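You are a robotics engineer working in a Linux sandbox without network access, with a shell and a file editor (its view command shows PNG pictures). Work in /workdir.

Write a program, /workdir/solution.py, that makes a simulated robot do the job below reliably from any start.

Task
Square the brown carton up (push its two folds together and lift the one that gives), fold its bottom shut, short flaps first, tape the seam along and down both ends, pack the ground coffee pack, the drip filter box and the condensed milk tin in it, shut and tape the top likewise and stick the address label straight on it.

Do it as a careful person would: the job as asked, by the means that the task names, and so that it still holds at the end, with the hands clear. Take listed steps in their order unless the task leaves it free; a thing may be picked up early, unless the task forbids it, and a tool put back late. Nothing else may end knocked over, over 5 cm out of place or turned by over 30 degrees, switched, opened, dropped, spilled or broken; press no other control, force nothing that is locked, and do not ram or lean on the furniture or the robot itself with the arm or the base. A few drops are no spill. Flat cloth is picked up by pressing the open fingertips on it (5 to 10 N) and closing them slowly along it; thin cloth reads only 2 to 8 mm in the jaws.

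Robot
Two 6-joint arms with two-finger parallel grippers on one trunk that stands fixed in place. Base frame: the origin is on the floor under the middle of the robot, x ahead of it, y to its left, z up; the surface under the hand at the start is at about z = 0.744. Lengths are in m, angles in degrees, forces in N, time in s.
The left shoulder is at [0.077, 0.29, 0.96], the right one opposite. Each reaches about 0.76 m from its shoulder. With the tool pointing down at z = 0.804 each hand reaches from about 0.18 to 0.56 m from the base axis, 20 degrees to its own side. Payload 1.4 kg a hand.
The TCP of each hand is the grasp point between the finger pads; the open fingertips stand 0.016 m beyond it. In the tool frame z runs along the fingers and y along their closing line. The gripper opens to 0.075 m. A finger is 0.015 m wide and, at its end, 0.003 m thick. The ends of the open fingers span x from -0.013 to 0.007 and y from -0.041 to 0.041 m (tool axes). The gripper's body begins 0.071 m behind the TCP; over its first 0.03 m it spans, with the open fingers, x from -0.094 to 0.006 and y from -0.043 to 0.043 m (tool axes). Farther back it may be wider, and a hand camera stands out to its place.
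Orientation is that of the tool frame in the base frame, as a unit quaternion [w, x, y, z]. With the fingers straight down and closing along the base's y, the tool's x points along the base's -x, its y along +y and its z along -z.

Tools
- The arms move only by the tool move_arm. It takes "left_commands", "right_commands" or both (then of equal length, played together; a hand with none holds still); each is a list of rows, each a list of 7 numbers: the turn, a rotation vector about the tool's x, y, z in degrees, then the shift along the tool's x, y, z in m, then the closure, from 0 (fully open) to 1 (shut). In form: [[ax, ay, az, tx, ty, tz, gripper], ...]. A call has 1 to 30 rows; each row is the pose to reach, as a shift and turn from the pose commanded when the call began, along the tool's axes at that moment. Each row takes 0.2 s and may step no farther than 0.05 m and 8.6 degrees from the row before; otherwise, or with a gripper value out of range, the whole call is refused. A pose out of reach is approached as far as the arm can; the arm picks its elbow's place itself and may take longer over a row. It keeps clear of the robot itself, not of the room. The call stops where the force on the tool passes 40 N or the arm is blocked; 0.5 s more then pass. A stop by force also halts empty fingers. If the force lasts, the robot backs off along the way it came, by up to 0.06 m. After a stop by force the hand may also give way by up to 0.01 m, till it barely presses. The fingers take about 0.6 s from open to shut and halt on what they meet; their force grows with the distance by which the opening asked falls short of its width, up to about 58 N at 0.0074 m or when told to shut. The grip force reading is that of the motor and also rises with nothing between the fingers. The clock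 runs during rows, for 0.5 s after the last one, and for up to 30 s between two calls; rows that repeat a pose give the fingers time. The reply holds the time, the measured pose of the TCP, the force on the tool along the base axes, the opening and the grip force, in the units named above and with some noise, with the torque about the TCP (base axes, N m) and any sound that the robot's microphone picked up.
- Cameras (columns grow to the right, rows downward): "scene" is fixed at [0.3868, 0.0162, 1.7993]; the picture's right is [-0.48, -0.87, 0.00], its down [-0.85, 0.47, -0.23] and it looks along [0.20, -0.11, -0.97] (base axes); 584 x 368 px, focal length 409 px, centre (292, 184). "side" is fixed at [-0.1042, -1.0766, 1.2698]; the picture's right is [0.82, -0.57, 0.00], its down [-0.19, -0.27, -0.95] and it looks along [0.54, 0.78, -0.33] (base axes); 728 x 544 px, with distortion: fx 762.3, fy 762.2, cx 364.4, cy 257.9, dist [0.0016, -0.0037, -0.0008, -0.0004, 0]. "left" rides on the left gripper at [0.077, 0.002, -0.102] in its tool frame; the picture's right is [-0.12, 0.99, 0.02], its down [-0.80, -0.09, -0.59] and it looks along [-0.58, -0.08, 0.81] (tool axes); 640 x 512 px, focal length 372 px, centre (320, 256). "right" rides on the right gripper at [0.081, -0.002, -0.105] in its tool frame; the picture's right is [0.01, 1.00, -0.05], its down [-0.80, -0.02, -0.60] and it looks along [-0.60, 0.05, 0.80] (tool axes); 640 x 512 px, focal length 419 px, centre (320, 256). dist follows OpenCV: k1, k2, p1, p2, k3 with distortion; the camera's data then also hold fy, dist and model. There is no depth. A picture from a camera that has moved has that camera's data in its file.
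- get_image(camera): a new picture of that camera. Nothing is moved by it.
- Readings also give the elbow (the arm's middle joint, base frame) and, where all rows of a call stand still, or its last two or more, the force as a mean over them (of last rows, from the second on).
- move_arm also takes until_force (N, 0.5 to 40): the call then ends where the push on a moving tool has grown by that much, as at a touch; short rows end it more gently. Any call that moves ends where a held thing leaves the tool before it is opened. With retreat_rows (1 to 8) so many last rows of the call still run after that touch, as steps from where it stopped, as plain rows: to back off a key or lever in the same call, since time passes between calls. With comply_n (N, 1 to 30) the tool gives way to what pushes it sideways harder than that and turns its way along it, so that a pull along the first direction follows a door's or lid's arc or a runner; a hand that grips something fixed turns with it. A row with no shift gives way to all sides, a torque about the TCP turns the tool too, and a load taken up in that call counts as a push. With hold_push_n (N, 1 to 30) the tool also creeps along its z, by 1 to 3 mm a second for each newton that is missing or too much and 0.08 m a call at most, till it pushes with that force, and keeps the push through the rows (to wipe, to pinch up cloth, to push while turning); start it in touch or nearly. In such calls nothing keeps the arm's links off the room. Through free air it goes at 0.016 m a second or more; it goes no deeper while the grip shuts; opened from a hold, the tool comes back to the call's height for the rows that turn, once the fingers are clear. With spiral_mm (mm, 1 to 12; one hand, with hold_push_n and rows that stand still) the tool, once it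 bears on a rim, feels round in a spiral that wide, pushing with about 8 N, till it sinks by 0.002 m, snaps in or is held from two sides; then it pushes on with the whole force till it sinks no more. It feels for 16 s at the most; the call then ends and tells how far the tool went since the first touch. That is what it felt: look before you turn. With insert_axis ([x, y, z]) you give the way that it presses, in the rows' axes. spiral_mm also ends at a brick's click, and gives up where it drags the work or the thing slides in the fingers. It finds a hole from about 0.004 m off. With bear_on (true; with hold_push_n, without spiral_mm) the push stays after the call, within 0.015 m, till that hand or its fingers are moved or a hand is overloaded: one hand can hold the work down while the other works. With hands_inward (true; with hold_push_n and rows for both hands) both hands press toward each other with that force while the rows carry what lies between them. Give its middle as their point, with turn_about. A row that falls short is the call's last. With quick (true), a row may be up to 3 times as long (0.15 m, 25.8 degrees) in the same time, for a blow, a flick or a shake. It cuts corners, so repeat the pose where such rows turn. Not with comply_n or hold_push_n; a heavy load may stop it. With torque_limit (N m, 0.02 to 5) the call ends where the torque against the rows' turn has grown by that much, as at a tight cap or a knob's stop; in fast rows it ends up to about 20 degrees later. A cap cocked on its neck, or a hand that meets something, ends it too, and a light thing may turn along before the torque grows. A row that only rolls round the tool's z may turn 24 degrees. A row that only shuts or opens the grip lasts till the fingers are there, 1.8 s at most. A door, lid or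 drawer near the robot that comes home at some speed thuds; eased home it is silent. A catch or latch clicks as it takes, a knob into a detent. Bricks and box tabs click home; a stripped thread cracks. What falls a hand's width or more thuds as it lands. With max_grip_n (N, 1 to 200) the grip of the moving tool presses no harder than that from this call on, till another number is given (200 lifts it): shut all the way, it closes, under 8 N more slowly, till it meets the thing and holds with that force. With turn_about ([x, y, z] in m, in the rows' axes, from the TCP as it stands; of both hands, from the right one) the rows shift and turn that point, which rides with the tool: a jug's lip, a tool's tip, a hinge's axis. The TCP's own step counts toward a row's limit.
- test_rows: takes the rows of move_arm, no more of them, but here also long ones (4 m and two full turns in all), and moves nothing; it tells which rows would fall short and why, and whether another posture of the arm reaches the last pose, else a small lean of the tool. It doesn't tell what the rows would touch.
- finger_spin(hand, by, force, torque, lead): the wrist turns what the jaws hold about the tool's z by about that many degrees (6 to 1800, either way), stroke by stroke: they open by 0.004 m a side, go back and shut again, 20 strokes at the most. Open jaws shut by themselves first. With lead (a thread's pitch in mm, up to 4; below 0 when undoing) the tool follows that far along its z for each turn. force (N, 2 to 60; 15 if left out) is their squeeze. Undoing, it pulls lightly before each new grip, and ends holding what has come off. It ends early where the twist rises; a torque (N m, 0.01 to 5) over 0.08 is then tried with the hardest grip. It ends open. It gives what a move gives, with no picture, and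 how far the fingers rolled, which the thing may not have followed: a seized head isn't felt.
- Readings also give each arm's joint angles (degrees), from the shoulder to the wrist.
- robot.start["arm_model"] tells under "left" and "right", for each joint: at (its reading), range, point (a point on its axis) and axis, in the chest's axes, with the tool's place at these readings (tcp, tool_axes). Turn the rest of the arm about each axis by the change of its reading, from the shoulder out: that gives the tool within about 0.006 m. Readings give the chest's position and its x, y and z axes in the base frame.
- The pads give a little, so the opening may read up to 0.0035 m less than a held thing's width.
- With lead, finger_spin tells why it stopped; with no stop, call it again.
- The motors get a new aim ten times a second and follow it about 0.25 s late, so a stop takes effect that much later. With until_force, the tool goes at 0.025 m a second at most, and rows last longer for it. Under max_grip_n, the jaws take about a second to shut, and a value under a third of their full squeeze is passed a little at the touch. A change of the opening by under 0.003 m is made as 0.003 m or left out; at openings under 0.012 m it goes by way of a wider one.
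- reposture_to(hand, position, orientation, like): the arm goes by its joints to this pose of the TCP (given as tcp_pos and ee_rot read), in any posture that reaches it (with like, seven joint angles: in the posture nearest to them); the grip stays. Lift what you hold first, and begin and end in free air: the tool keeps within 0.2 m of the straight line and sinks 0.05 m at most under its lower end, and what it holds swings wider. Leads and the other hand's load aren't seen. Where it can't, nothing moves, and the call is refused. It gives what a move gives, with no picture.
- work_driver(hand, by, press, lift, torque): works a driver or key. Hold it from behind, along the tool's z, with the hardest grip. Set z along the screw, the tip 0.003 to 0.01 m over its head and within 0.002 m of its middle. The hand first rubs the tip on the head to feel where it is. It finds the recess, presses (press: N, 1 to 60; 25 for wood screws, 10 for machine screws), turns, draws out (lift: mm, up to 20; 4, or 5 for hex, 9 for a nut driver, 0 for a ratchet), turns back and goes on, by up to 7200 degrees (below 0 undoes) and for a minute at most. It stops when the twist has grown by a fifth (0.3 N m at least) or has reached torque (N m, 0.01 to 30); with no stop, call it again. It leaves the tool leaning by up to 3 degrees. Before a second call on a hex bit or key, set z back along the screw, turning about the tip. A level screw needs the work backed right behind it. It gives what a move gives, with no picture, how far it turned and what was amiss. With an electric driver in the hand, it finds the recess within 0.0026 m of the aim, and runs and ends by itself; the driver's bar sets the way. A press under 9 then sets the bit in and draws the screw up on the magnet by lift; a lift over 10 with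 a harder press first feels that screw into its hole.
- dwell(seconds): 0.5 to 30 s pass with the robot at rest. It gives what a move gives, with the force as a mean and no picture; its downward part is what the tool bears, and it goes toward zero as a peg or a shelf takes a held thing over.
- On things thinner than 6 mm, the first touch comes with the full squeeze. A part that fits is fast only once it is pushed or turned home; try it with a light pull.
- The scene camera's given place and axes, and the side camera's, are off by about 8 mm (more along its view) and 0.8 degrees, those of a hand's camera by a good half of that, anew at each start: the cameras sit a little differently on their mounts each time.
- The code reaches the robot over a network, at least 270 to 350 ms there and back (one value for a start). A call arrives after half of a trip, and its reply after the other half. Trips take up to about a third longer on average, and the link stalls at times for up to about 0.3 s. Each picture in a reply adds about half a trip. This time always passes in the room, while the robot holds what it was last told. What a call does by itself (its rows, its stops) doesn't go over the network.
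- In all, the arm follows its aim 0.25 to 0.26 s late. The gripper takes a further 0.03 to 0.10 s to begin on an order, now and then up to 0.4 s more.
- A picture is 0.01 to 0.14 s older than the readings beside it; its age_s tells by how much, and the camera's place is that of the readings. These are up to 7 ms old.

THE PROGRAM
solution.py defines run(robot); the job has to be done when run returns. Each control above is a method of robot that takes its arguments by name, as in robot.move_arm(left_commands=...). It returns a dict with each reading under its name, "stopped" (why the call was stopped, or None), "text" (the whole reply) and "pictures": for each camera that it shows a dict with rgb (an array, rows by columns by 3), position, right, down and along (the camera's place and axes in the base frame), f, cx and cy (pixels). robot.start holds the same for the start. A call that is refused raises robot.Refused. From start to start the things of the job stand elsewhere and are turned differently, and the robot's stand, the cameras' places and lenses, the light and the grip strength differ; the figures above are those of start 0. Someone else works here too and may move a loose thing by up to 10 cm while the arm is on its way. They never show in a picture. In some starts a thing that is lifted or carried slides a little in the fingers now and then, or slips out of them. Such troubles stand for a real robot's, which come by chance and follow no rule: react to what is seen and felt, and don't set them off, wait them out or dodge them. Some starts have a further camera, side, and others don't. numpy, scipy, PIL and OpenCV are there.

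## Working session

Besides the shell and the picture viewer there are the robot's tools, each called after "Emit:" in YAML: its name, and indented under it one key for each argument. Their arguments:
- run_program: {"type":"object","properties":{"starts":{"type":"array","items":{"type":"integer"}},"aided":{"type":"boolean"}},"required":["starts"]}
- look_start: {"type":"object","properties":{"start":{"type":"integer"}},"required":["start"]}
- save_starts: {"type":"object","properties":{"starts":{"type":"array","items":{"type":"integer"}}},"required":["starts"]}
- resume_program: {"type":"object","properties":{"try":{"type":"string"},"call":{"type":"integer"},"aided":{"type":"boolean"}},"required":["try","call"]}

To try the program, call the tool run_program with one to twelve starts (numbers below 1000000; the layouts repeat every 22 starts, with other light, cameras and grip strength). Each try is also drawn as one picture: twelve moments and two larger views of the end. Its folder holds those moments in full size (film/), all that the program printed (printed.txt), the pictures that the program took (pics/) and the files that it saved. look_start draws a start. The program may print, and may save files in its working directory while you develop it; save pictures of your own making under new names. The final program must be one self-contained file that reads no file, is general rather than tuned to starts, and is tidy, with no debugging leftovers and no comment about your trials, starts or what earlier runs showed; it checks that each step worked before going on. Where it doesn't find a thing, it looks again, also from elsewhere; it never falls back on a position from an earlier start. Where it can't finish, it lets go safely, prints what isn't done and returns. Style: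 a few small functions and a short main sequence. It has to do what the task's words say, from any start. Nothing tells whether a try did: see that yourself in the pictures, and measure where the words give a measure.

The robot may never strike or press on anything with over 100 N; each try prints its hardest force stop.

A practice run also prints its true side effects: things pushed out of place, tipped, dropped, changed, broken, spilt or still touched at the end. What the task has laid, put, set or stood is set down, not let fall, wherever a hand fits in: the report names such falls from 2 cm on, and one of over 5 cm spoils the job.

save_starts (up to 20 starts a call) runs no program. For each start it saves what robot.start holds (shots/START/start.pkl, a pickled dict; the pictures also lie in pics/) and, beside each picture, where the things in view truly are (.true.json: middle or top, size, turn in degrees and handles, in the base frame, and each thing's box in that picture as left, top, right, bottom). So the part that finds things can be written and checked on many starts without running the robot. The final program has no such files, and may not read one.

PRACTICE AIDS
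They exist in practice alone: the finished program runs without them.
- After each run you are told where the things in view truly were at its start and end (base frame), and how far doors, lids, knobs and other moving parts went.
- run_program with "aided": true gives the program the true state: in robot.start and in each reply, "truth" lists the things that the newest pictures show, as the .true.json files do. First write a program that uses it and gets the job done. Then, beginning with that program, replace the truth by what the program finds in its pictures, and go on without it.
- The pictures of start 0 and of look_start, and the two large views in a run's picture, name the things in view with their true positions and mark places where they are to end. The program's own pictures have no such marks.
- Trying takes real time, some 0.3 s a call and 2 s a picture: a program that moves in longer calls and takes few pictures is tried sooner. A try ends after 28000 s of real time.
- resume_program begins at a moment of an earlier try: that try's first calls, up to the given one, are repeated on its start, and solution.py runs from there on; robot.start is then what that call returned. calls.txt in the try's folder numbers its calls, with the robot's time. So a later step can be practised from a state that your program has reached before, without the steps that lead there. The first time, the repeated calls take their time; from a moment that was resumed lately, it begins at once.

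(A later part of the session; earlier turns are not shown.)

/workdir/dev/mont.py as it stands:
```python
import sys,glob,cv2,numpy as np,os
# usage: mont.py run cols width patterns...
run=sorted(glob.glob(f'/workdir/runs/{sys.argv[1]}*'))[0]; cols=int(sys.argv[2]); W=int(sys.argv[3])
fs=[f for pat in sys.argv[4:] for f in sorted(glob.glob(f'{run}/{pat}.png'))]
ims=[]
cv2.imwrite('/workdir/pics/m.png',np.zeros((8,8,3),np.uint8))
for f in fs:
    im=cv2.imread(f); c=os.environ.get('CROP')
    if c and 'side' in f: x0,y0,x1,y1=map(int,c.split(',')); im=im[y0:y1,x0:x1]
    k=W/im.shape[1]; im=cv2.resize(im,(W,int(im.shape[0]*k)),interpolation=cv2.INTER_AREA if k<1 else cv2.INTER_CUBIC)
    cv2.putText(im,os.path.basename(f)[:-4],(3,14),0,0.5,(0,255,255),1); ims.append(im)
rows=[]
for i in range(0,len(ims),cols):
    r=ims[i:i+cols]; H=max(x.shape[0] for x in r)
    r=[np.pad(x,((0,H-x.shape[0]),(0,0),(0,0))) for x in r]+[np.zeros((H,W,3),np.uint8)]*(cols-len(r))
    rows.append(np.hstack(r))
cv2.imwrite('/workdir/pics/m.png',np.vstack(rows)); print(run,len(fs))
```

```bash
cd /workdir && cat src/j_fold.py src/k_tape.py src/l_pack.py src/m_label.py; cat dev/sum.sh dev/lg.sh
```

```text
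# ---------------------------------------------------------------- folding the flaps
# The erected carton's frame lies in the middle of its upper opening: x to the right along the seam, y away.

HINGE = {"front": level(0, -0.075, 0, 0), "right": level(0.11, 0, -0.0035, 90),
         "back": level(0, 0.075, 0, 180), "left": level(-0.11, 0, -0.0035, -90)}
RIGHT_TILT = turn(24 * X) @ axes(-0.4 * X - Z, -Y)
LEFT_TILT = axes((1.1, -0.55, -1), -Z) @ turn(-20 * Z)
PRESS_TILT = axes(0.8 * X - Z, -X)
PRESS = placing(POINT, np.array([-0.04, 0, 0.004]), PRESS_TILT)


def flap(name, angle):
    return HINGE[name] @ Pose(R=turn(-angle * X))


def stroke(box, R, *places, y=0.0, point=POINT):
    """Tool poses that lead the fingertips through places (x, z) of the carton."""
    return [box @ placing(point, np.array([x, y, z]), R) for x, z in places]


def roll(arm, box, name, start, end, down=3):
    """Tool poses that turn a long flap, held by its left end, between two angles and bear down lest the carton tilt."""
    way = 1 if name == "back" else -1
    hold = Pose((0.097 * way, 0, 0.057), axes((-way, 0, -0.33), -Z))
    return [arm.pressing(box @ flap(name, angle) @ hold, -down * (angle > start) * Z) for angle in np.linspace(start, end, 6)]


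def crease(cell, arm, tilt, holder, *strokes):
    """Pushes a short flap in by strokes of (y, angles); near the held wall, the push hardly skews the carton."""
    box, hold = cell.carton, holder.aim

    def tip(angle, y, off=0.003, force=0):
        face = box @ flap(arm.side, angle)
        return arm.pressing(placing(POINT, face((arm.sign * y, -off, 0.06 - angle / 4400)), box.R @ tilt), force * face.R[:, 1])

    for y, angles in strokes * 2:
        move({arm: [tip(angles[0], y, 0.025), *[tip(angle, y, force=6) for angle in angles]],
              holder: [hold, *[holder.pressing(hold, 4 * np.cos(np.radians(angle)) * arm.sign * box.R[:, 0]) for angle in angles]]},
             speed=0.06)
        SNAP('A')
        cell.carton = box + (holder.pose(POINT) - hold(POINT)) * [1, 1, 0]
        x, _, z = cell.carton.inverse()(arm.pose(POINT))
        if abs(x) < 0.085 and z < 0.015:
            return
        move({arm: [tip(angles[-1] / 2, y, 0.01), tip(10, y, 0.02)], holder: [hold]}, speed=0.09)
    raise Stopped(f"the {arm.side} short flap jams")


def fold_short_flaps(cell, box):
    """Slides the carton to `box`, creases both short flaps and leaves the right hand holding them down."""
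    left, right = cell.arms
    steady = Pose((-0.07, -0.075, 0.055), axes(X - Z, -X))
    right.fly(*stroke(box, RIGHT_TILT, (0.145, 0.11), y=-0.04), SHUT)
    left.fly(cell.carton @ steady @ Pose(-0.08 * Z), OPEN)
    pinch(left, cell.carton @ steady, 200)
    left.go(box @ steady, speed=0.07, spin=15)
    cell.carton = box
    crease(cell, right, RIGHT_TILT, left, (-0.04, range(0, 37, 12)), (-0.005, range(10, 86, 15)))

    steady = cell.carton @ Pose((0.03, -0.075, 0.055), axes(-0.12 * X - Z, -X))
    right.go(*stroke(box, RIGHT_TILT, (0.09, 0.11)))
    left.jaws(0.5)
    left.go(left.aim @ Pose(-0.07 * Z), SHUT, *stroke(box, LEFT_TILT, (-0.15, 0.1), y=-0.05))
    right.go(0.3, right.eased(steady + 0.05 * Z))
    pinch(right, steady, 200)
    crease(cell, left, LEFT_TILT, right, (-0.057, range(0, 85, 12)))

    right.jaws(OPEN)
    right.go(right.eased(steady + 0.055 * Z))
    above, *down = stroke(cell.carton, RIGHT_TILT, (-0.02, 0.11), (-0.047, 0.02), (-0.048, 0), y=-0.008, point=POINT + 0.04 * Y)
    right.go(above)
    right.go(*down, speed=0.08)
    SNAP('c')


def fold_back_flap(cell):
    """Rolls the back flap over the short ones, which the right hand leaves halfway."""
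    (left, right), box = cell.arms, cell.carton
    first, *rest = roll(left, box, "back", 0, 42)
    left.go(*stroke(box, LEFT_TILT, (-0.15, 0.06), y=-0.05), 0.3, first @ Pose(-0.06 * Z))
    pinch(left, first, 200)
    left.go(*rest, speed=0.05)
    SNAP('d')
    right.go(right.aim @ Pose(-0.14 * Z), speed=0.1)
    cell.park(right)
    left.go(*roll(left, box, "back", 42, 82)[1:], speed=0.05)
    cell.slant["back"] = 36
    SNAP('e')
    left.go(*roll(left, box, "back", 82, 42), speed=0.08)
    left.jaws(0.5)
    left.go(left.aim @ Pose(-0.06 * Z))


def fold_front_flap(cell, goal, depth):
    """Slides the carton to `goal` by its front flap, rolls that in and leaves the left hand holding it shut."""
    left, right = cell.arms
    first, slid = (roll(left, box, "front", cell.slant["front"], 82)[0] for box in (cell.carton, goal))
    left.fly(first @ Pose(-0.06 * Z) + 0.05 * Z, 0.3, first @ Pose(-0.06 * Z))
    pinch(left, first, 200)
    left.go(slid, speed=0.07, spin=15)
    cell.carton = goal
    with holding(left):
        locate_carton(cell, carton_shape(depth, **cell.slant))
    box = cell.carton
    left.go(*roll(left, box, "front", cell.slant["front"], 82), speed=0.05)
    cell.slant["front"] = 36
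    SNAP('f')
    above, touching, pinned = map(right.eased, stroke(box, RIGHT_TILT, (0.05, 0.09), (0.05, 0.027), (0.05, 0.009), y=-0.028))
    right.fly(above, SHUT, touching)
    move({left: roll(left, box, "front", 80, 80)[:1], right: [pinned, right.pressing(pinned, -5 * Z)]}, speed=0.04)
    left.jaws(0.85)
    left.go(left.aim @ Pose(-0.048 * Z), speed=0.06)
    SNAP('g')
    press_shut(cell, 0.013)
    right.go(pinned, above)
    SNAP('h')


def press_shut(cell, aside=0.0):
    """Brings both long flaps down with the open left hand, which may come from a little aside."""
    left = cell.left
    way = [cell.carton @ placing(POINT, np.array(point), PRESS_TILT) for point in (
        (-0.15, 0, 0.06), (-0.13, aside, 0.085), (-0.04, aside, 0.08), (-0.04, aside, 0.05), (-0.04, 0, 0.035))]
    left.fly(way[0], OPEN, *way[1:3])
    left.go(*way[3:], cell.carton @ PRESS, 0.3, speed=0.05)
    bear_down(cell)
    cell.slant = {"front": 65, "back": 65}


def bear_down(cell):
    cell.left.go(cell.left.pressing(cell.carton @ PRESS, -16 * Z), speed=0.05)


def shut(cell, end, depth):
    """Folds in the flaps that are not creased yet and leaves the left hand holding them all down."""
    if not cell.slant["back"]:
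        locate_carton(cell, carton_shape(depth))
        fold_short_flaps(cell, cell.stations["fold " + end] + depth * Z)
        fold_back_flap(cell)
    locate_carton(cell, carton_shape(depth, **cell.slant))
    if cell.slant["front"] < 50:
        fold_front_flap(cell, cell.stations["tape " + end] + depth * Z, depth)
    else:
        press_shut(cell)


# ---------------------------------------------------------------- taping

ROLLER = 0.0125
SHUT_BOX = np.array([0.1118, 0.0768, 0.002])  # half length, half width and top of the shut carton


def tape_seam(cell, held):
    """Rolls tape up the right end, along the seam and down the left end, while the left hand holds the carton."""
    (left, right), box = cell.arms, cell.carton
    end, _, top = SHUT_BOX

    def at(x, z, facing, lean, force, off=0.0):
        """The aim that presses the roller on the point (x, z) of a face turned `facing` degrees from the top."""
        normal = turn(facing * Y) @ Z
        gun = Pose([x, 0, z] + (ROLLER + off) * normal, turn(-lean * Y) @ axes(-Y, -Z))
        return right.pressing(box @ gun @ held, -force * box.R @ normal, held.inverse().p)

    def roller():
        return box.inverse()((right.pose @ held.inverse()).p)

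    right.fly(at(end, 0.06, 90, 15, 0, 0.08), at(end, -0.068, 90, 15, 0, 0.03))
    SNAP('i')
    right.go(at(end, -0.068, 90, 15, 0), at(end, -0.068, 90, 15, 6), at(end, -0.012, 90, 15, 6),
             *[at(end, top, facing, 15, 1) for facing in (90, 60, 30, 0)],
             at(end - 0.01, top, 0, 15, 8), at(0.07, top, 0, 11, 8), speed=0.035)
    NOTE("roller", (1000 * roller()).round())
    held += np.clip(0.012 - roller()[2], -0.005, 0.015) * X  # the touch tells where the handle is held
    right.go(at(0.065, top, 0, 11, 7), at(0.025, top, 0, 5, 7), speed=0.035)
    SNAP('j')
    expect(roller()[0] < 0.052, "the gun's roller is caught")
    hold = box @ placing(POINT, np.array([-0.06, 0.055, top]), axes(turn(-52 * Z) @ turn(-68 * Y) @ -Z, -Z))
    left.go(*stroke(box, PRESS_TILT, (-0.04, 0.004), (-0.07, 0.03)), SHUT, hold + 0.03 * Z, speed=0.1)
    left.go(hold, left.pressing(hold, -15 * Z), speed=0.05)
    SNAP('k')
    right.go(at(-0.04, top, 0, 35, 7), at(0.01 - end, top, 0, 52, 7), speed=0.035, spin=20)
    SNAP('l')
    expect(roller()[0] < 0.035 - end, "the gun's roller is caught")
    right.go(at(-end, top, 0, 53, 3), at(-end - 0.03, top, 0, 53, 0), at(-end, -0.028, -90, 53, 0, 0.018),
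             at(-end, -0.028, -90, 53, 0), at(-end, -0.028, -90, 53, 5), speed=0.035)
    right.go(at(-end, -0.07, -90, 53, 5), speed=0.035)
    SNAP('n')
    right.go(at(-end, -0.072, -90, 45, 4), at(-end, -0.072, -90, 40, 0), speed=0.05, spin=15)
    right.go(at(-end, -0.06, -90, 35, 0, 0.04), at(-end, 0.06, -90, 25, 0, 0.06), speed=0.08, spin=20)
    SNAP('o')
    left.go(hold, hold + 0.04 * Z + 0.05 * box.R[:, 1])
    cell.park(left)
    right.go(at(0.1, top, 0, 15, 0, 0.07), at(end, 0.06, 90, 15, 0, 0.08))


def is_taped(cell):
    """Whether the hand cameras show tape, warmer than the card beside it, along the seam and down both ends."""
    end, _, top = SHUT_BOX
    along, across = np.meshgrid(np.r_[-0.158, -0.14, -0.1:0.11:0.02, 0.14, 0.158], (-0.042, -0.012, 0.012, 0.042))
    points = cell.carton(np.stack([along.clip(-end, end), across, top - (np.abs(along) - end).clip(0)], -1))
    pictures = [cell.look(cell.left)]
    view = cell.carton @ Pose((0.18, -0.058, 0.07), turn(-40 * Z) @ axes(-Z, X))
    cell.right.fly(cell.right.eased(view + 0.04 * Z), cell.right.eased(view))
    pictures.append(cell.look(cell.right))
    lift(cell.right, 0.04)
    contrast = [-0.5, 0.5, 0.5, -0.5] @ np.where(along < 0.07, *(picture.sample(picture.shades[..., 0], points) for picture in pictures))
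    NOTE("tape", (100 * contrast).round())
    return not (contrast < 0.08).any()


def fetch_gun(cell, depth):
    """Takes up the gun for taping; returns the hand's pose on it."""
    held = take_gun(cell, insist(bring_gun, cell, "gun rest"), GUN_GRIPS[0])
    lift(cell.right, depth + 0.06)
    return held


def shut_and_tape(cell, end, depth):
    """Shuts and tapes the upper end of the carton; tells whether it is seen to be taped."""
    shape = carton_shape(depth, 90, 90)
    shut(cell, end, depth)
    MARK('shut_' + end)
    with holding(cell.left):
        locate_carton(cell, shape)
        NOTE("press", (1000 * cell.carton.inverse()(cell.left.pose(POINT))).round())
        expect(abs(cell.carton.inverse()(cell.left.pose(POINT))[1]) < 0.02, "the hand does not hold both long flaps")
        held = cell.held = insist(fetch_gun, cell, depth)
    bear_down(cell)
    tape_seam(cell, held)
    set_down(cell.right, cell.stations["gun rest"] @ held, depth + 0.06)
    locate_carton(cell, shape)
    expect(is_taped(cell), "the tape has gaps")
    cell.slant = {"front": 0, "back": 0}
    return True


# ---------------------------------------------------------------- packing

FLOOR = 0.0075


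def stow(cell, name, grip):
    """Takes one of the goods with the right hand and sets it down in the carton."""
    arm, goods, thing = cell.right, GOODS[name], cell.things[name]
    tilt = turn(goods.lean) @ DOWN
    foot = thing.at(Pose(R=tilt) @ (thing.pose @ grip).inverse()).corners()[:, 2].min()

    def over(share, height):
        """Tool pose this high over the thing's place, and that share of the way to its wall."""
        place = (goods.place * (0.5 + share / 2), share * y, max(FLOOR - foot, goods.lowest) + height - SHORT)
        return arm.eased(cell.carton @ Pose(place, tilt))

    pick_goods(cell, arm, name, grip)
    y = np.sign(goods.lean[0]) * (0.058 - arm.gap / 2)
    lift(arm, 0.21)
    arm.fly(over(0.3, 0.2), speed=0.12)
    expect_unmoved(cell, carton_shape(SHORT))
    arm.go(over(0.3, 0.14), over(0.5, 0.09), over(1, 0.05), speed=0.08)
    arm.go(over(1, 0), speed=0.04)
    SNAP('s')
    expect(arm.gap > 0.03 and arm.pose.p[2] < arm.aim.p[2] + 0.018, f"the {name} did not reach the carton's floor")
    arm.origin = None
    del cell.things[name]
    arm.jaws(max(1 - (arm.gap + 0.012) / OPENING, OPEN))
    arm.go(over(0.8, 0.045), speed=0.06)
    arm.go(over(0.3, 0.11), over(0.3, 0.18))


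def pack(cell, name):
    """Brings one of the goods within the right hand's reach, or into the carton; tells whether it is in."""
    if name not in cell.things:
        return True
    locate_carton(cell, carton_shape(SHORT))
    thing = find_goods(cell, name)
    obstacles, grips = cell.obstacles(name), top_grips(thing, [(0, 0)])

    def best_grip(place):
        return best_of(grips, lambda grip: grip_merit(cell, cell.right, place @ grip, obstacles))

    grip, merit = best_grip(thing.pose)
    if merit > 0:
        stow(cell, name, grip)
    elif not shift_goods(cell, name, lambda place: best_grip(place)[1]):
        raise Failed(f"the {name} cannot be brought within reach")
    return name not in cell.things


# ---------------------------------------------------------------- labelling

LABEL_PLACE = level(0, 0.03, 0.002, -90)


def laying(box, way, angle, up=0.0):
    """The left hand as it holds the label, raised by an angle, with its far end over its place."""
    return box @ LABEL_PLACE @ placing(POINT, [0, 0.057, up] - 0.099 * turn(-angle * X) @ Y, turn(-27 * X) @ axes(Y, way * X))


def peel_label(cell):
    """Pinches the label's free end and draws it off the feeder; returns which way round the hand is."""
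    left, label = cell.left, find_label(cell)
    grips = [(label @ Pose((0, -0.056, 0), turn(-tilt * X) @ axes(Y, way * X)), way) for tilt in (25, 30, 35, 40) for way in (-1, 1)]
    others = cell.obstacles("feeder")
    (grip, way), merit = best_of(grips, lambda pair: min(grip_merit(cell, left, pair[0], others), 0.6, reach_merit(
        cell, left, laying(cell.carton, pair[1], 35, 0.04), laying(cell.carton, pair[1], 4))))
    NOTE("label grip", way, merit)
    left.fly(left.eased(grip @ Pose(-0.07 * Z) + 0.08 * Z), 0.5)
    shift = left.settle(grip @ Pose(-0.05 * Z))
    seen, _, quality = match([cell.look(left), cell.look()], label_shape, [[label]])
    CLOSE(label, seen, quality)
    expect(seen.distance(label)[0] < 0.02, "the label has been moved")
    left.go(grip + shift + 0.003 * Z, speed=0.04)
    left.jaws(SHUT, max_grip_n=200)
    back = -0.03 * label.R[:, 1]
    left.go(left.aim + back + 0.01 * Z, left.aim + 2 * back + 0.07 * Z, speed=0.03)
    SNAP('v')
    lift(left, 0.08)
    return way


def dab(cell, x, y):
    """Presses the right fingertips on a point of the carton's top."""
    right = cell.right
    above, touching = map(right.eased, stroke(cell.carton, RIGHT_TILT, (x, 0.025), (x, 0.004), y=y))
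    return [above, touching, right.pressing(touching, -5 * Z), touching, above]


def stick_label(cell):
    """Lays the label on the carton and presses it on; tells whether it is seen to lie straight there."""
    left, right = cell.arms
    locate_carton(cell, carton_shape(SHORT, 90, 90))
    place = cell.carton @ LABEL_PLACE
    seen, _, quality = match([cell.look(), cell.look(right)], lambda: label_shape()[:1], [[place]])
    CLOSE(place, seen, quality)
    if quality > 0.3 and seen.distance(place)[0] < 0.06:
        if seen.distance(place)[1] > 8:
            print("The label does not lie straight.")
        return True
    way, box = peel_label(cell), cell.carton
    left.fly(laying(box, way, 35, 0.04), speed=0.12)
    SNAP('w')
    left.go(*[laying(box, way, angle) for angle in (35, 25, 15, 8, 4)], speed=0.03)
    above, *press, lifted, _ = dab(cell, 0.04, 0.03)
    right.fly(above + 0.04 * Z, SHUT)
    right.go(*press, speed=0.04)
    SNAP('x')
    left.jaws(0.85)
    left.go(left.aim - 0.04 * box.R[:, 0], speed=0.03)
    cell.park(left)
    right.go(lifted, above, *[pose for x in (0.04, 0, -0.045) for y in (0.008, 0.052) for pose in dab(cell, x, y)], speed=0.06)
    lift(right, 0.08)
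    return False


#!/bin/bash
# sum.sh [runprefix] [pattern]: notable log lines of all starts of a run
cd /workdir; r=${1:-$(ls runs | tail -1 | cut -c1-3)}
for d in runs/${r}*; do echo -n "${d#*start}: "; grep -E "${2:-FAILED|MARK|NOTE|OOR|leant|thud|crack}" $d/log.txt | sed -E 's/^(#[0-9]+( repos)?).*g=-?[0-9]+/\1/; s/MARK |NOTE //' | uniq | cut -c1-${W:-90} | tr -s ' ' | tr '\n' ';'; echo; done
#!/bin/bash
# lg.sh run [from-pattern] [n]: compact log
cd /workdir; awk -v p="${2:-.}" '$0~p{f=1} f' $(ls -d runs/$1 runs/$1* 2>/dev/null | head -1)/log.txt | grep -v ' repos ' | grep -vE '^#[0-9]+ (l [12][0-9][0-9],[0-9]+,1[01][0-9][0-9] [^|]*\| )?r [12][0-9][0-9],-[0-9]+,1[01][0-9][0-9] [^ ]* [^ ]* g=75$' | sed 's/heard: //; s/; the comm.*//' | cut -c1-${W:-170} | head -${3:-90}
```

```bash
cd /workdir && dev/sum.sh 077; ls runs/077_start51 runs/077_start51/film | head -80
```

```text
3: cal 48;seen 76;cleared 96;room 120; span 0.37; span 0.354;tube 165; raising 0.334;inverted 182;shut_bottom 243; press [-68. -7. -8.]; roller [76. -5. 10.]; tape [48. 52. 22. 32. 33. 32. 33. 31. 32. 33. 32. 65. 66. 39. 34.];bottom 292;lying 309; raising 1;upright 326;coffee 372; STOPPED pack the grip missed;drip 443; STOPPED pack the condensed milk tin has been moved;tin 509;shut_top 571; press [-20. -49. -10.]; STOPPED shut_and_tape the hand does not hold both long flaps;shut_top 584; press [-31. 2. -3.]; roller [105. -11. 13.]; tape [53. 52. 59. 53. 54. 53. 50. 50. 46. 48. 47. 63. 63. 52. 53.];top 633; label grip -1 0.6;label 670;way 684;home 721;end 721;
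46: cal 49;seen 77;cleared 115;room 129; span 0.371; span 0.37; span 0.369; span 0.367;FAILED it did not work;end 252;
50: cal 49;seen 77;cleared 97;room 110; span 0.373; span 0.372; span 0.373; span 0.376;FAILED it did not work;end 233;
51: cal 48;seen 76;cleared 98;room 112; span 0.367; span 0.351;tube 156; raising 0.721;inverted 173;shut_bottom 235; press [-40. 14. -4.]; roller [ 66. -12. 2.]; tape [64. 65. 52. 48. 47. 48. 46. 45. 44. 43. 41. 70. 63. 1. 1.]; STOPPED shut_and_tape the tape has gaps;shut_bottom 292; press [-47. 2. -9.]; roller [ 67. -10. 5.]; tape [69. 68. 51. 48. 48. 48. 46. 44. 42. 41. 40. 67. 63. 41. 44.];bottom 340;lying 356;upright 360; STOPPED pack stopped in row 9 (right hand): the force on the tool passed its limit at 59; STOPPED pack stopped in row 9 (right hand): the force on the tool passed its limit at 53; STOPPED pack stopped in row 8 (right hand): the force on the tool passed its limit at 65; STOPPED pack stopped in row 8 (right hand): the force on the tool passed its limit at 57;FAILED stopped in row 8 (right hand): the force on the tool passed its limit at 57 N (the ;end 558;
56: cal 50;seen 78;cleared 167;room 180;#192 right OOR: row 4 (row 4: the arm would meet the robot's body; short by 0.003 m and 0.; STOPPED square_up a pose was out of reach;#211 right OOR: row 4 (row 4: the arm would meet the robot's body; short by 0.008 m and 0.; STOPPED square_up a pose was out of reach;#232 right OOR: row 4 (row 4: the arm would meet the robot's body; short by 0.005 m and 0.; STOPPED square_up a pose was out of reach;#252 right OOR: row 4 (row 4: the arm would meet the robot's body; short by 0.007 m and 0.; STOPPED square_up a pose was out of reach;#272 right OOR: row 4 (row 4: the arm would meet the robot's body; short by 0.007 m and 0.; STOPPED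 square_up a pose was out of reach;#291 right OOR: row 4 (row 4: the arm would meet the robot's body; short by 0.005 m and 0.; STOPPED square_up a pose was out of reach;#310 right OOR: row 4 (row 4: the arm would meet the robot's body; short by 0.005 m and 0.; STOPPED square_up a pose was out of reach;FAILED a pose was out of reach;end 318;
57: cal 48;seen 76;cleared 142;#147 right OOR: row 20 (row 20: the arm would meet the robot's body; short by 0.021 m and ; STOPPED drag_flat a pose was out of reach;#160 right OOR: row 19 (row 19: the arm would meet the robot's body; short by 0.019 m and ; STOPPED drag_flat a pose was out of reach;#173 right OOR: row 20 (row 20: the arm would meet the robot's body; short by 0.02 m and 0; STOPPED drag_flat a pose was out of reach;#186 right OOR: row 20 (row 20: the arm would meet the robot's body; short by 0.022 m and ; STOPPED drag_flat a pose was out of reach;#199 right OOR: row 19 (row 19: the arm would meet the robot's body; short by 0.014 m and ; STOPPED drag_flat a pose was out of reach;#212 right OOR: row 19 (row 19: the arm would meet the robot's body; short by 0.022 m and ; STOPPED drag_flat a pose was out of reach;#225 right OOR: row 20 (row 20: the arm would meet the robot's body; short by 0.014 m and ; STOPPED drag_flat a pose was out of reach;FAILED a pose was out of reach;end 233;
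58: cal 51;seen 79; STOPPED bring_gun the gun has been moved;cleared 114;room 128; span 0.372; span 0.369; span 0.368; span 0.366; span 0.367; span 0.366;FAILED it did not work;end 250;
59: cal 50;seen 78;cleared 101;room 114; span 0.369; span 0.349;tube 160; raising 0.497;inverted 177;shut_bottom 240; press [-41. 7. -3.]; STOPPED fetch_gun stopped in row 8 (right hand): the held thing left the tool; the comma; roller [ 61. -15. 1.]; tape [56. 53. 48. 47. 44. 44. 41. 41. 41. 40. 38. 67. 65. 36. 37.];bottom 323;lying 341; raising 1; raising 0.379;#359 left OOR: row 12 (row 12: the arm would meet the other arm; short by 0.018 m and 2.0 ; STOPPED stand_up a pose was out of reach;#360 the left forearm leant on something, up to 5 N;upright 363;coffee 413;drip 459;tin 506;shut_top 568; press [-41. 18. -2.]; roller [ 59. -13. 1.]; tape [61. 62. 62. 54. 51. 57. 52. 54. 51. 52. 51. 16. -2. 50. 49.]; STOPPED shut_and_tape the tape has gaps;shut_top 627; press [-46. 0. -8.]; roller [ 58. -15. 1.]; tape [63. 63. 56. 53. 52. 53. 51. 53. 54. 50. 50. 68. 66. 54. 51.];top 678; label grip -1 0.6;label 719;way 734;home 755;end 755;
60: cal 48;seen 76; STOPPED bring_gun the gun has been moved;cleared 109;room 122; span 0.364;tube 148; raising 0.688;inverted 165;shut_bottom 226; press [-71. -17. -9.]; roller [78. -3. 11.];#252 the left forearm leant on something, up to 6 N; tape [ -1. -0. -10. -9. -3. -5. -12. -14. -15. -1. -2. -2. -5. -1. 0.]; STOPPED shut_and_tape the tape has gaps;shut_bottom 281; press [-31. 8. -5.]; roller [112. -19. 7.];#305 right OOR: row 10 (row 10: the arm would meet the other arm; short by 0.006 m and 1.0; STOPPED shut_and_tape a pose was out of reach;shut_bottom 326; press [-49. 0. -8.]; roller [ 81. -10. 8.];#367 right OOR: row 5 (row 5: the arm would meet the other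 arm; short by 0.004 m and 0.0 d; STOPPED shut_and_tape a pose was out of reach;#369 right OOR: row 4 (row 4: the arm would meet the other arm; short by 0.023 m and 5.0 d;#370 left OOR: row 1 (row 1: the arm would meet the other arm; short by 0.014 m and 1.0 de;#375 left OOR: row 6 (row 6: the arm would meet the other arm; short by 0.028 m and 4.0 de;#376 heard: thud, thud, thud;shut_bottom 383; press [-46. 5. -9.];FAILED the tape gun was not found;end 401;
61: cal 50;seen 78;cleared 99;room 113; span 0.366; span 0.35;tube 157; raising 0.483;inverted 174;shut_bottom 238; press [-49. 10. -5.]; roller [ 59. -14. 2.]; tape [55. 54. 47. 44. 44. 42. 42. 41. 40. 39. 39. 75. 73. 49. 49.];bottom 290;lying 306;upright 310; STOPPED pack stopped in row 9 (right hand): the force on the tool passed its limit at 46; STOPPED pack stopped in row 11 (right hand): the force on the tool passed its limit at 4; STOPPED pack stopped in row 10 (right hand): the force on the tool passed its limit at 4; STOPPED pack stopped in row 11 (right hand): the force on the tool passed its limit at 4; STOPPED pack stopped in row 7 (right hand): the force on the tool passed its limit at 41;FAILED stopped in row 7 (right hand): the force on the tool passed its limit at 41 N (the ;end 523;
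62: cal 51;seen 79;cleared 100;room 113; span 0.367; span 0.351;tube 158; raising 0.419;inverted 175;shut_bottom 238; press [-40. 5. -4.]; roller [ 67. -12. 4.]; tape [ 1. 1. 44. 44. 43. 41. 41. 40. 41. 39. 37. 63. 62. 0. -0.]; STOPPED shut_and_tape the tape has gaps;shut_bottom 297; press [-53. -8. -9.]; roller [ 64. -11. 3.]; tape [51. 46. 44. 43. 43. 41. 40. 39. 38. 38. 35. 62. 62. 35. 34.];bottom 347;lying 364; raising 1;upright 381;coffee 429;drip 479; STOPPED pack the condensed milk tin has been moved;tin 545;shut_top 607; press [-55. -1. -4.]; roller [81. -4. 12.]; tape [49. 48. 55. 52. 50. 49. 48. 47. 46. 45. 45. 63. 62. 47. 48.];top 658; label grip -1 0.6;label 698;way 702;home 724;end 724;
63: cal 49;seen 77;cleared 100;room 115; span 0.367; span 0.351;tube 160; raising 0.762;inverted 177;shut_bottom 243; press [-38. 6. -3.]; roller [77. -3. 12.]; tape [48. 49. 46. 44. 44. 43. 44. 40. 40. 41. 40. 60. 59. 37. 38.];bottom 296;lying 312; raising 1;upright 329;coffee 379;drip 426; STOPPED pack the condensed milk tin has been moved;tin 470;shut_top 531; press [-36. 10. -3.]; roller [78. -4. 12.]; tape [55. 53. 52. 51. 51. 49. 48. 52. 48. 50. 46. 59. 58. 47. 47.];top 581; label grip -1 0.6;label 621;way 634;home 657;end 657;
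runs/077_start51:
002_p_scene.pkl
002_p_scene.png
004_p_left.pkl
004_p_left.png
006_p_left.pkl
006_p_left.png
008_p_left.pkl
008_p_left.png
010_p_left.pkl
010_p_left.png
012_p_left.pkl
012_p_left.png
014_p_left.pkl
014_p_left.png
016_p_left.pkl
016_p_left.png
018_p_left.pkl
018_p_left.png
020_p_left.pkl
020_p_left.png
022_p_left.pkl
022_p_left.png
024_p_left.pkl
024_p_left.png
027_p_right.pkl
027_p_right.png
029_p_right.pkl
029_p_right.png
031_p_right.pkl
031_p_right.png
033_p_right.pkl
033_p_right.png
035_p_right.pkl
035_p_right.png
037_p_right.pkl
037_p_right.png
039_p_right.pkl
039_p_right.png
041_p_right.pkl
041_p_right.png
043_p_right.pkl
043_p_right.png
045_p_right.pkl
045_p_right.png
047_p_right.pkl
047_p_right.png
050_p_scene.pkl
050_p_scene.png
051_p_left.pkl
051_p_left.png
052_p_right.pkl
052_p_right.png
054_p_scene.pkl
054_p_scene.png
055_p_left.pkl
055_p_left.png
056_p_right.pkl
056_p_right.png
058_p_scene.pkl
058_p_scene.png
059_p_left.pkl
059_p_left.png
060_p_right.pkl
060_p_right.png
062_p_scene.pkl
062_p_scene.png
063_p_left.pkl
063_p_left.png
064_p_right.pkl
064_p_right.png
066_p_scene.pkl
066_p_scene.png
067_p_left.pkl
067_p_left.png
068_p_right.pkl
068_p_right.png
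070_p_scene.pkl
070_p_scene.png
071_p_left.pkl
```

```bash
cd /workdir && W=200 dev/lg.sh 077_start51 'MARK bottom' 26; echo; W=200 dev/lg.sh 077_start61 'MARK bottom' 26; ls runs/077_start51 | grep -E '^3[4-6].*png' | tr '\n' ' '; ls runs/077_start61 | grep -E '^(29|30|31).*png' | tr '\n' ' '
```

```text
MARK bottom 340
  SEEN carton 432,-217 -49 0 q=0.88 err 0,-2,0/-1 [371,-268,872 yaw -48 tilt 90] lw=89
#345 l 294,-125,880 d=-4,3,-4/2 F=0,-1,2 g=0 | r 482,-364,884 d=-5,1,1/1 F=0,0,1 g=0
  CLOSE -3,1 2 q=0.89
#347 l 327,-147,886 d=-17,25,-18/8 F=-5,8,2 g=0 | r 471,-344,878 d=27,-26,-13/11 F=9,-13,4 g=0
#348 l 383,-32,884 d=-3,20,-16/7 F=-5,11,0 g=0 | r 392,-272,880 d=5,-20,-13/7 F=4,-11,-1 g=0
   t [357,-148,874 yaw -88 tilt 91] lw=89
#350 l 478,-28,874 d=-4,23,-12/7 F=-7,15,4 g=0 | r 490,-265,873 d=3,-21,-7/6 F=-6,-11,3 g=0
   u [475,-142,901 yaw -88 tilt 180] lw=89
#352 l 429,22,976 d=0,-2,0/1 F=0,0,-3 g=0 | r 441,-325,975 d=1,-1,-1/0 F=0,1,-2 g=0
  SEEN carton 429,-151 -88 -2 q=0.95 err 4,-2,-2/0 [475,-142,901 yaw -88 tilt 180] lw=89
MARK lying 356
  SEEN carton 432,-148 -87 0 q=0.91 err 1,-46,-24/1 [475,-142,901 yaw -88 tilt 180] lw=89
MARK upright 360
  SEEN carton 434,-149 -86 0 q=0.92 err 2,-44,-24/2 [475,-142,901 yaw -88 tilt 180] lw=89
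  SEEN ground 483,99 93 107,49,41 q=0.74 err 1,1/1 true 109,53,42
#370 l 489,107,882 d=-1,-2,2/1 F=-7,2,-2 g=75
#371 l 489,109,821 d=0,0,1/1 F=-1,0,1 g=75
  CLOSE 1,0 1 q=0.76
#373 l 483,99,778 d=-1,-1,1/1 F=0,0,2 g=75
#374 l 484,98,777 d=0,-1,0/1 F=-2,1,4 g=48
#375 l 484,98,777 d=0,-1,0/1 F=2,-1,6 g=46
#376 l 485,97,875 d=1,-2,-2/1 F=-1,1,-2 g=44
#377 l 460,52,875 d=0,2,-2/1 F=6,-3,-1 g=44
#378 l 458,50,802 d=-2,0,0/1 F=0,1,1 g=44
#379 l 458,51,781 d=-2,1,4/1 F=-1,2,10 g=44

MARK bottom 290
  SEEN carton 432,-219 -47 0 q=0.92 err 0,-1,0/0 [377,-273,862 yaw -47 tilt 90] btf=2
#295 l 291,-134,875 d=-3,2,-2/2 F=0,0,1 g=0 | r 490,-362,878 d=-3,2,1/1 F=-2,0,1 g=0
  CLOSE -3,0 0 q=0.97
#297 l 321,-156,883 d=-21,24,-17/8 F=-6,7,6 g=0 | r 477,-345,873 d=31,-26,-12/11 F=1,-9,2 g=0
#298 l 379,-32,879 d=-7,23,-16/7 F=-4,11,0 g=0 | r 394,-271,876 d=8,-20,-11/7 F=4,-10,-1 g=0
   t [363,-151,863 yaw -88 tilt 90] 
#300 l 481,-31,871 d=-2,23,-9/6 F=-4,14,4 g=0 | r 506,-266,868 d=19,-23,-5/8 F=-1,-10,4 g=0
   u [504,-146,922 yaw -84 tilt 156] rtf=1
#302 l 428,23,969 d=-1,-1,-1/0 F=3,-2,0 g=0 | r 439,-326,969 d=-1,-3,-1/1 F=2,0,-2 g=0
  SEEN carton 436,-154 -84 -2 q=0.95 err 3,-2,-1/0 [487,-147,891 yaw -84 tilt 180] rtf=1
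MARK lying 306
  SEEN carton 441,-151 -84 0 q=0.91 err 0,-44,-24/0 [487,-147,891 yaw -84 tilt 180] rtf=1
MARK upright 310
  SEEN carton 440,-152 -84 0 q=0.91 err 0,-45,-24/0 [487,-147,891 yaw -84 tilt 180] rtf=1
  SEEN ground 374,139 79 106,49,41 q=0.88 err 1,0/1 true 109,53,39
#320 l 371,151,875 d=-5,3,0/1 F=0,-1,1 g=75
#321 l 372,147,815 d=-4,0,0/1 F=0,0,2 g=75
#322 l 378,147,815 d=-1,-1,0/1 F=-4,1,0 g=75
#323 l 377,147,815 d=0,-2,0/1 F=-1,-1,0 g=75
  CLOSE 2,-1 1 q=0.72
#325 l 374,137,771 d=-4,-1,0/1 F=1,1,2 g=75
#326 l 374,136,769 d=-3,-2,-1/1 F=1,0,1 g=47
#327 l 375,137,769 d=-2,-2,-1/1 F=3,-1,4 g=46
#328 l 377,136,870 d=0,-2,-1/1 F=1,0,-2 g=46
#329 l 410,76,869 d=0,1,-2/1 F=-4,4,-1 g=46
342_p_scene.png 343_p_left.png 344_p_right.png 346_p_scene.png 349_t_side.png 351_u_side.png 354_p_scene.png 355_p_left.png 356_p_right.png 358_p_scene.png 359_p_left.png 360_p_right.png 362_p_scene.png 363_p_left.png 364_p_right.png 366_p_scene.png 367_p_left.png 368_p_right.png 292_p_scene.png 293_p_left.png 294_p_right.png 296_p_scene.png 299_t_side.png 301_u_side.png 304_p_scene.png 305_p_left.png 306_p_right.png 308_p_scene.png 309_p_left.png 310_p_right.png 312_p_scene.png 313_p_left.png 314_p_right.png 316_p_scene.png 317_p_left.png 318_p_right.png 
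```

```bash
cd /workdir && ls runs/077_start63 | grep -E '^(29[6-9]|3[0-3]).*png' | tr '\n' ' '; python3 dev/mont.py 077_start63 3 420 '298_p*' '299_p*' '300_p*' '310_p*' '311_p*' '312_p*' '327_p*' '328_p*' '329_p*'; cat dev/reg2.py; cat dev/harness.py
```

```text
298_p_scene.png 299_p_left.png 300_p_right.png 302_p_scene.png 305_t_side.png 307_u_side.png 310_p_scene.png 311_p_left.png 312_p_right.png 314_p_scene.png 315_p_left.png 316_p_right.png 319_p_scene.png 327_p_scene.png 328_p_left.png 329_p_right.png 331_p_scene.png 332_p_left.png 333_p_right.png 335_p_scene.png 336_p_left.png 337_p_right.png /workdir/runs/077_start63 9
"""re-fits the SEEN looks of runs; prints mean/sd/max errors old vs new"""
from p2 import *
import sol,harness,re,collections
from multiprocessing import Pool
SH={f'{"LS"[d==SHORT]}{a}/{b}':carton_shape(d,a,b) for d in (LONG,SHORT) for a,b in ((0,0),(0,36),(65,65),(90,90))}
def go(run):
    out=[]; n=0
    for l in open(run+'/log.txt'):
        if l[0]=='#': n=int(l[1:].split()[0])
        if 'SEEN' not in l or 'err ?' in l or 'leafl' in l: continue
        fs=[]
        for k,cam in ((1,'scene'),(2,'[lr]*'),(3,'right')):
            g=glob.glob(f'{run}/{n+k:03d}_p_{cam}.pkl')
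            if not g: break
            fs+=g
        if not fs: continue
        L=[loadpic(f) for f in fs]; st=pickle.load(open(f'{run}/st/state_{n+len(fs)}.pkl','rb')); c=L[-1][1]; after=pickle.loads(st['cell'])
        c.survey=lambda p:[x[0] for x in L]
        class P: T=L[-1][2]; gauge=st['gauge']; n=snap=mark=0; seen=collections.defaultdict(int); carton=lambda:''
        got=[]; harness.log=lambda *a:got.append(' '.join(map(str,a))); hooks(P,c)
        kind=l.split()[1]
        try:
            if kind=='carton':
                if float(re.search(r'q=(\S+)',l)[1])<.68: continue
                ks=[k for k,s in SH.items() if np.allclose(np.ptp(s()[0][1],axis=0),2*after.things['carton'].half)]
                if not ks: continue
                k=SH[ks[0]]()[0][1]; g=after.things['carton'].pose@Pose(-(k.min(0)+k.max(0))/2)
                find_carton(c,SH[ks[0]],g+.01*X); kind=ks[0]+('lying' if abs(g.R[2,2])<.5 else 'inv' if g.R[2,2]<0 else '')+f'_{len(fs)}'
            elif kind=='red': find_gun(c)
            elif kind=='addres': find_label(c)
            else: find_goods(c,[k for k in GOODS if k.startswith(kind)][0])
        except Failed: continue
        e=lambda s:[int(x) for x in re.split('[,/]',re.search(r'err (\S+)',s)[1])]+[100*float(re.search(r'q=(\S+)',s)[1])]
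        out.append((kind,e(l),e(got[0]),run[-7:]+f'#{n}'))
    return out
if __name__=='__main__':
    R=sum(Pool(2).map(go,sorted(glob.glob(f'/workdir/runs/{sys.argv[1]}'))),[])
    for k in sorted({r[0] for r in R}):
        rs=[r for r in R if r[0]==k]; print(k,len(rs),*[f'| mean {I(np.mean(a,0))} sd {I(np.std(a,0))} max {I(np.abs(a).max(0)[:-1])} minq {a[:,-1].min():.0f}' for a in (np.array([r[i] for r in rs]) for i in (1,2))],max(rs,key=lambda r:max(map(abs,r[2][:2])))[3])
"""dev only: logging proxy, checkpoints"""
import pickle,glob,os,sys,time,numpy as np,cv2
np.set_printoptions(precision=3,suppress=True,linewidth=200)
def I(v): return ','.join(str(int(round(x))) for x in v)
LOG=[None]
def log(*a):
    with open('log.txt','a') as f: print(*a,file=f)
class Proxy:
    def __init__(s,robot):
        s.r=robot; s.start=robot.start; s.Refused=robot.Refused; s.n=0; s.T={}; s.cell=None; s.tag='p'; s.gauge=None; s.seen={}
        s.upd(robot.start); s.cams=['side']
    def upd(s,r):
        for t in r.get('truth',[]): s.T[t['name']]=t; s.seen[t['name']]=s.n
    def __getattr__(s,name):
        if name.startswith('__') or name=='dry': raise AttributeError(name)
        def f(**kw):
            s.save(s.n); s.n+=1; r=getattr(s.r,name)(**kw); s.upd(r)
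            if name=='get_image':
                c=kw['camera']; p=r['pictures'][c]; fn=f'{s.n:03d}_{s.tag}_{c}'
                cv2.imwrite(fn+'.png',p['rgb'][...,::-1])
                pickle.dump(dict({k:v for k,v in p.items() if k!='rgb'},T=dict(s.T),cell=s.dump()),open(fn+'.pkl','wb'))
            else:
                L=[]
                for a in (s.cell.arms if s.cell else []):
                    h=a.side
                    if h+'_tcp_pos' in r:
                        a.note(r); e=''
                        if h+'_commands' in kw:
                            row=kw[h+'_commands'][-1]; from sol import turn,turn_of
                            w=a.chain(a.wanted)[0]; e=f"d={I((a.reading.p-w.p)*1000)}/{w.distance(a.reading)[1]:.0f}"
                            if not r['stopped']:
                                with open('stiff.txt','a') as fh: print(a.sign,*a.joints(a.command@type(a.command)(row[3:6],turn(row[:3]))),*a.joints(a.reading),*a.force,*r.get(h+'_torque',[0,0,0]),file=fh)
                        if e or kw.get('hand')==h: L.append(f"{h[0]} {I(a.pose.p*1000)} {e} F={I(a.force)} g={a.gap*1000:.0f}")
                extra=[l for l in r['text'].split('\n') if l and not l.startswith(('time_s','left_','right_','chest','left joints allow','right joints allow','stops so far'))]
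                log(f"#{s.n}"+('' if name=='move_arm' else ' '+name[:5]),' | '.join(L),*[x.replace(' hand out of reach, approached as far as the arm can',' OOR')[:130] for x in extra])
            return r
        return f
    def dump(s):
        c=s.cell
        if c is None: return None
        for o in (c,*c.arms): o.robot=None
        b=pickle.dumps(c)
        for o in (c,*c.arms): o.robot=s
        return b
    def save(s,name):
        os.makedirs('st',exist_ok=True); pickle.dump(dict(cell=s.dump(),n=s.n,T=s.T,gauge=s.gauge),open(f'st/state_{name}.pkl','wb'))
    def mark(s,name): s.save(name); s.save(s.n); log('MARK',name,s.n)
    def snap(s,tag,*cams):
        s.tag=tag
        for c in cams or ('side' if 'side' in s.cams else 'scene',):
            try: s.get_image(camera=c)
            except s.Refused:
                if not cams and not hasattr(s,'dry') and c=='side': s.cams=[]; s.get_image(camera='scene')
        s.tag='p'; log('  ',tag,s.carton())
    def carton(s):
        T=s.T; c=T.get('brown carton')
        if c is None: return ''
        return f"[{I(np.array(c['centre'])*1000)} yaw {c['yaw']:.0f} tilt {c['tilt']}{'' if s.seen['brown carton']==s.n else ' old'}] "+' '.join(''.join(w[0] for w in k.split()[2:])+f"={t['now']:.0f}" for k,t in sorted(T.items()) if 'now' in t and abs(t['now'])>1 and not(abs(t['now']-90)<.6 and ('bottom' in k or 'wall' in k)) and s.seen.get(k)==s.n and 'back wall' not in k and not('right wall' in k and s.seen.get('brown carton left wall')==s.n))
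def begin(robot,state=None):
    import sol
    p=Proxy(robot)
    if state:
        run,name=state
        if '_' not in run: run+='_'+os.getcwd().split('_')[-1]
        d=pickle.load(open(sorted(glob.glob(f'/workdir/runs/{run}*/**/state_{name}.pkl',recursive=True))[-1],'rb'))
        p.cell=pickle.loads(d['cell']); p.n=d['n']; p.T={**d['T'],**p.T}; p.gauge=d['gauge']; p.seen={k:0 for k in p.T}
        for o in (p.cell,*p.cell.arms): o.robot=p
        for a in p.cell.arms: a.pair=p.cell.arms
    else: p.cell=sol.Cell(p)
    return p,p.cell
def loadpic(f):
    import sol
    d=pickle.load(open(f,'rb')); d['rgb']=cv2.imread(f[:-4]+'.png')[...,::-1]; cell=pickle.loads(d['cell']); cam=f[:-4].split('_')[-1]
    class R:
        def get_image(s,camera): return {'pictures':{camera:d}}
    for o in (cell,*cell.arms): o.robot=R()
    return (sol.Picture(d) if cam=='side' else cell.look({'left':cell.left,'right':cell.right}.get(cam))),cell,d['T']
def flat_pose(p,c):
    import sol; from util import flat_truth
    t=p.T['brown carton']; return sol.level(*t['centre'][:2],c.table,t['yaw'])
def hold(p,arm,pose,force=(0,0,0),n=1):
    pass
def rest_of(fn,after,**v):
    import inspect,textwrap,sol
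    src=inspect.getsource(fn); head=src[src.index('\n')+1:]; i=head.index(after); i=head.index('\n',i)+1
    import re
    defs=''.join(re.findall(r'    def .*\n(?:(?:        .*)?\n)+',head[:i]))
    exec('def _f():\n'+defs+head[i:]+'\n_f()',dict(vars(sol),**v))

def hooks(p,c):
    import sol
    def seen(name,pose,form,q):
        t=p.T.get(name); e='?'
        if t and 'carton' not in name: e=I((pose.p-t['centre']-p.gauge)[:2]*1000)+'/'+I([sol.wrap(sol.heading(pose.R[:,0])-t['yaw'],90)])+('' if p.n-p.seen[name]<3 else ' old')+(' true '+I(np.array(t['size'])*1000) if len(form) else '')
        if 'carton' in name and 'brown carton back wall' in p.T:
            m=(np.array(p.T['brown carton']['centre'])+p.T['brown carton back wall']['centre'])/2+p.gauge
            e=I((pose([.075*np.sin(np.radians(90-p.T.get('brown carton left wall',{'now':88})['now'])),0,-.0505])-m)@pose.R*1000)+'/'+I([sol.wrap(sol.heading(pose.R[:,0])-p.T['brown carton']['yaw'],180)])+' '+p.carton()
        log('  SEEN',name[:6],I(pose.p[:2]*1000),I([sol.heading(pose.R[:,0])]),I(np.array(form)*(1 if 'carton' in name else 1000)),f'q={q:.2f} err',e)
    sol.CLOSE=lambda a,b,q:log('  CLOSE',I((b.p-a.p)[:2]*1000),I([a.distance(b)[1]]),f'q={q:.2f}')
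    sol.SEEN=seen; sol.SNAP=p.snap; sol.MARK=p.mark
def gauge(p,c):
    t=p.T.get('brown carton')
    p.gauge=c.carton.p-[*t['centre'][:2],t['foot_top_z'][0]] if t else np.zeros(3); log('gauge',I(p.gauge*1000))

def guarded(p,f):
    import sol,traceback
    try: f()
    except sol.Failed as e: log('FAILED',e); print('FAILED',e)
    except Exception: log('FAILED',traceback.format_exc()[-900:]); print('CRASH')
    p.mark('end')

NAMES='seen room tube inverted bottom lying upright coffee drip tin top label way home'.split()
def drive(robot,state=None,first='seen',last='home',snaps=True,pre=None,tries=7):
    """runs the job's steps first..last (named by the mark that follows them)"""
    import sol
    p,c=begin(robot,state); hooks(p,c)
    def mark(n):
        if n=='cal': gauge(p,c)
        p.mark(n)
    sol.MARK=mark; sol.NOTE=lambda *a:log('  NOTE',*[round(x,3) if isinstance(x,float) else x for x in a])
    def snap(t):
        if not snaps or (snaps is not True and t not in snaps): return
        p.snap(t)
        if t in 'ijklno' and 'red tape gun' in p.T:
            from exp import rep; log('     ',rep(p,c))
    sol.SNAP=snap
    def job():
        if pre: pre(p,c)
        for n,(_,step,*args) in list(zip(NAMES,sol.job()))[NAMES.index(first):NAMES.index(last)+1]:
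            sol.insist(step,c,*args,tries=tries if n in ('bottom','top') else 7); p.mark(n)
    guarded(p,job)
```

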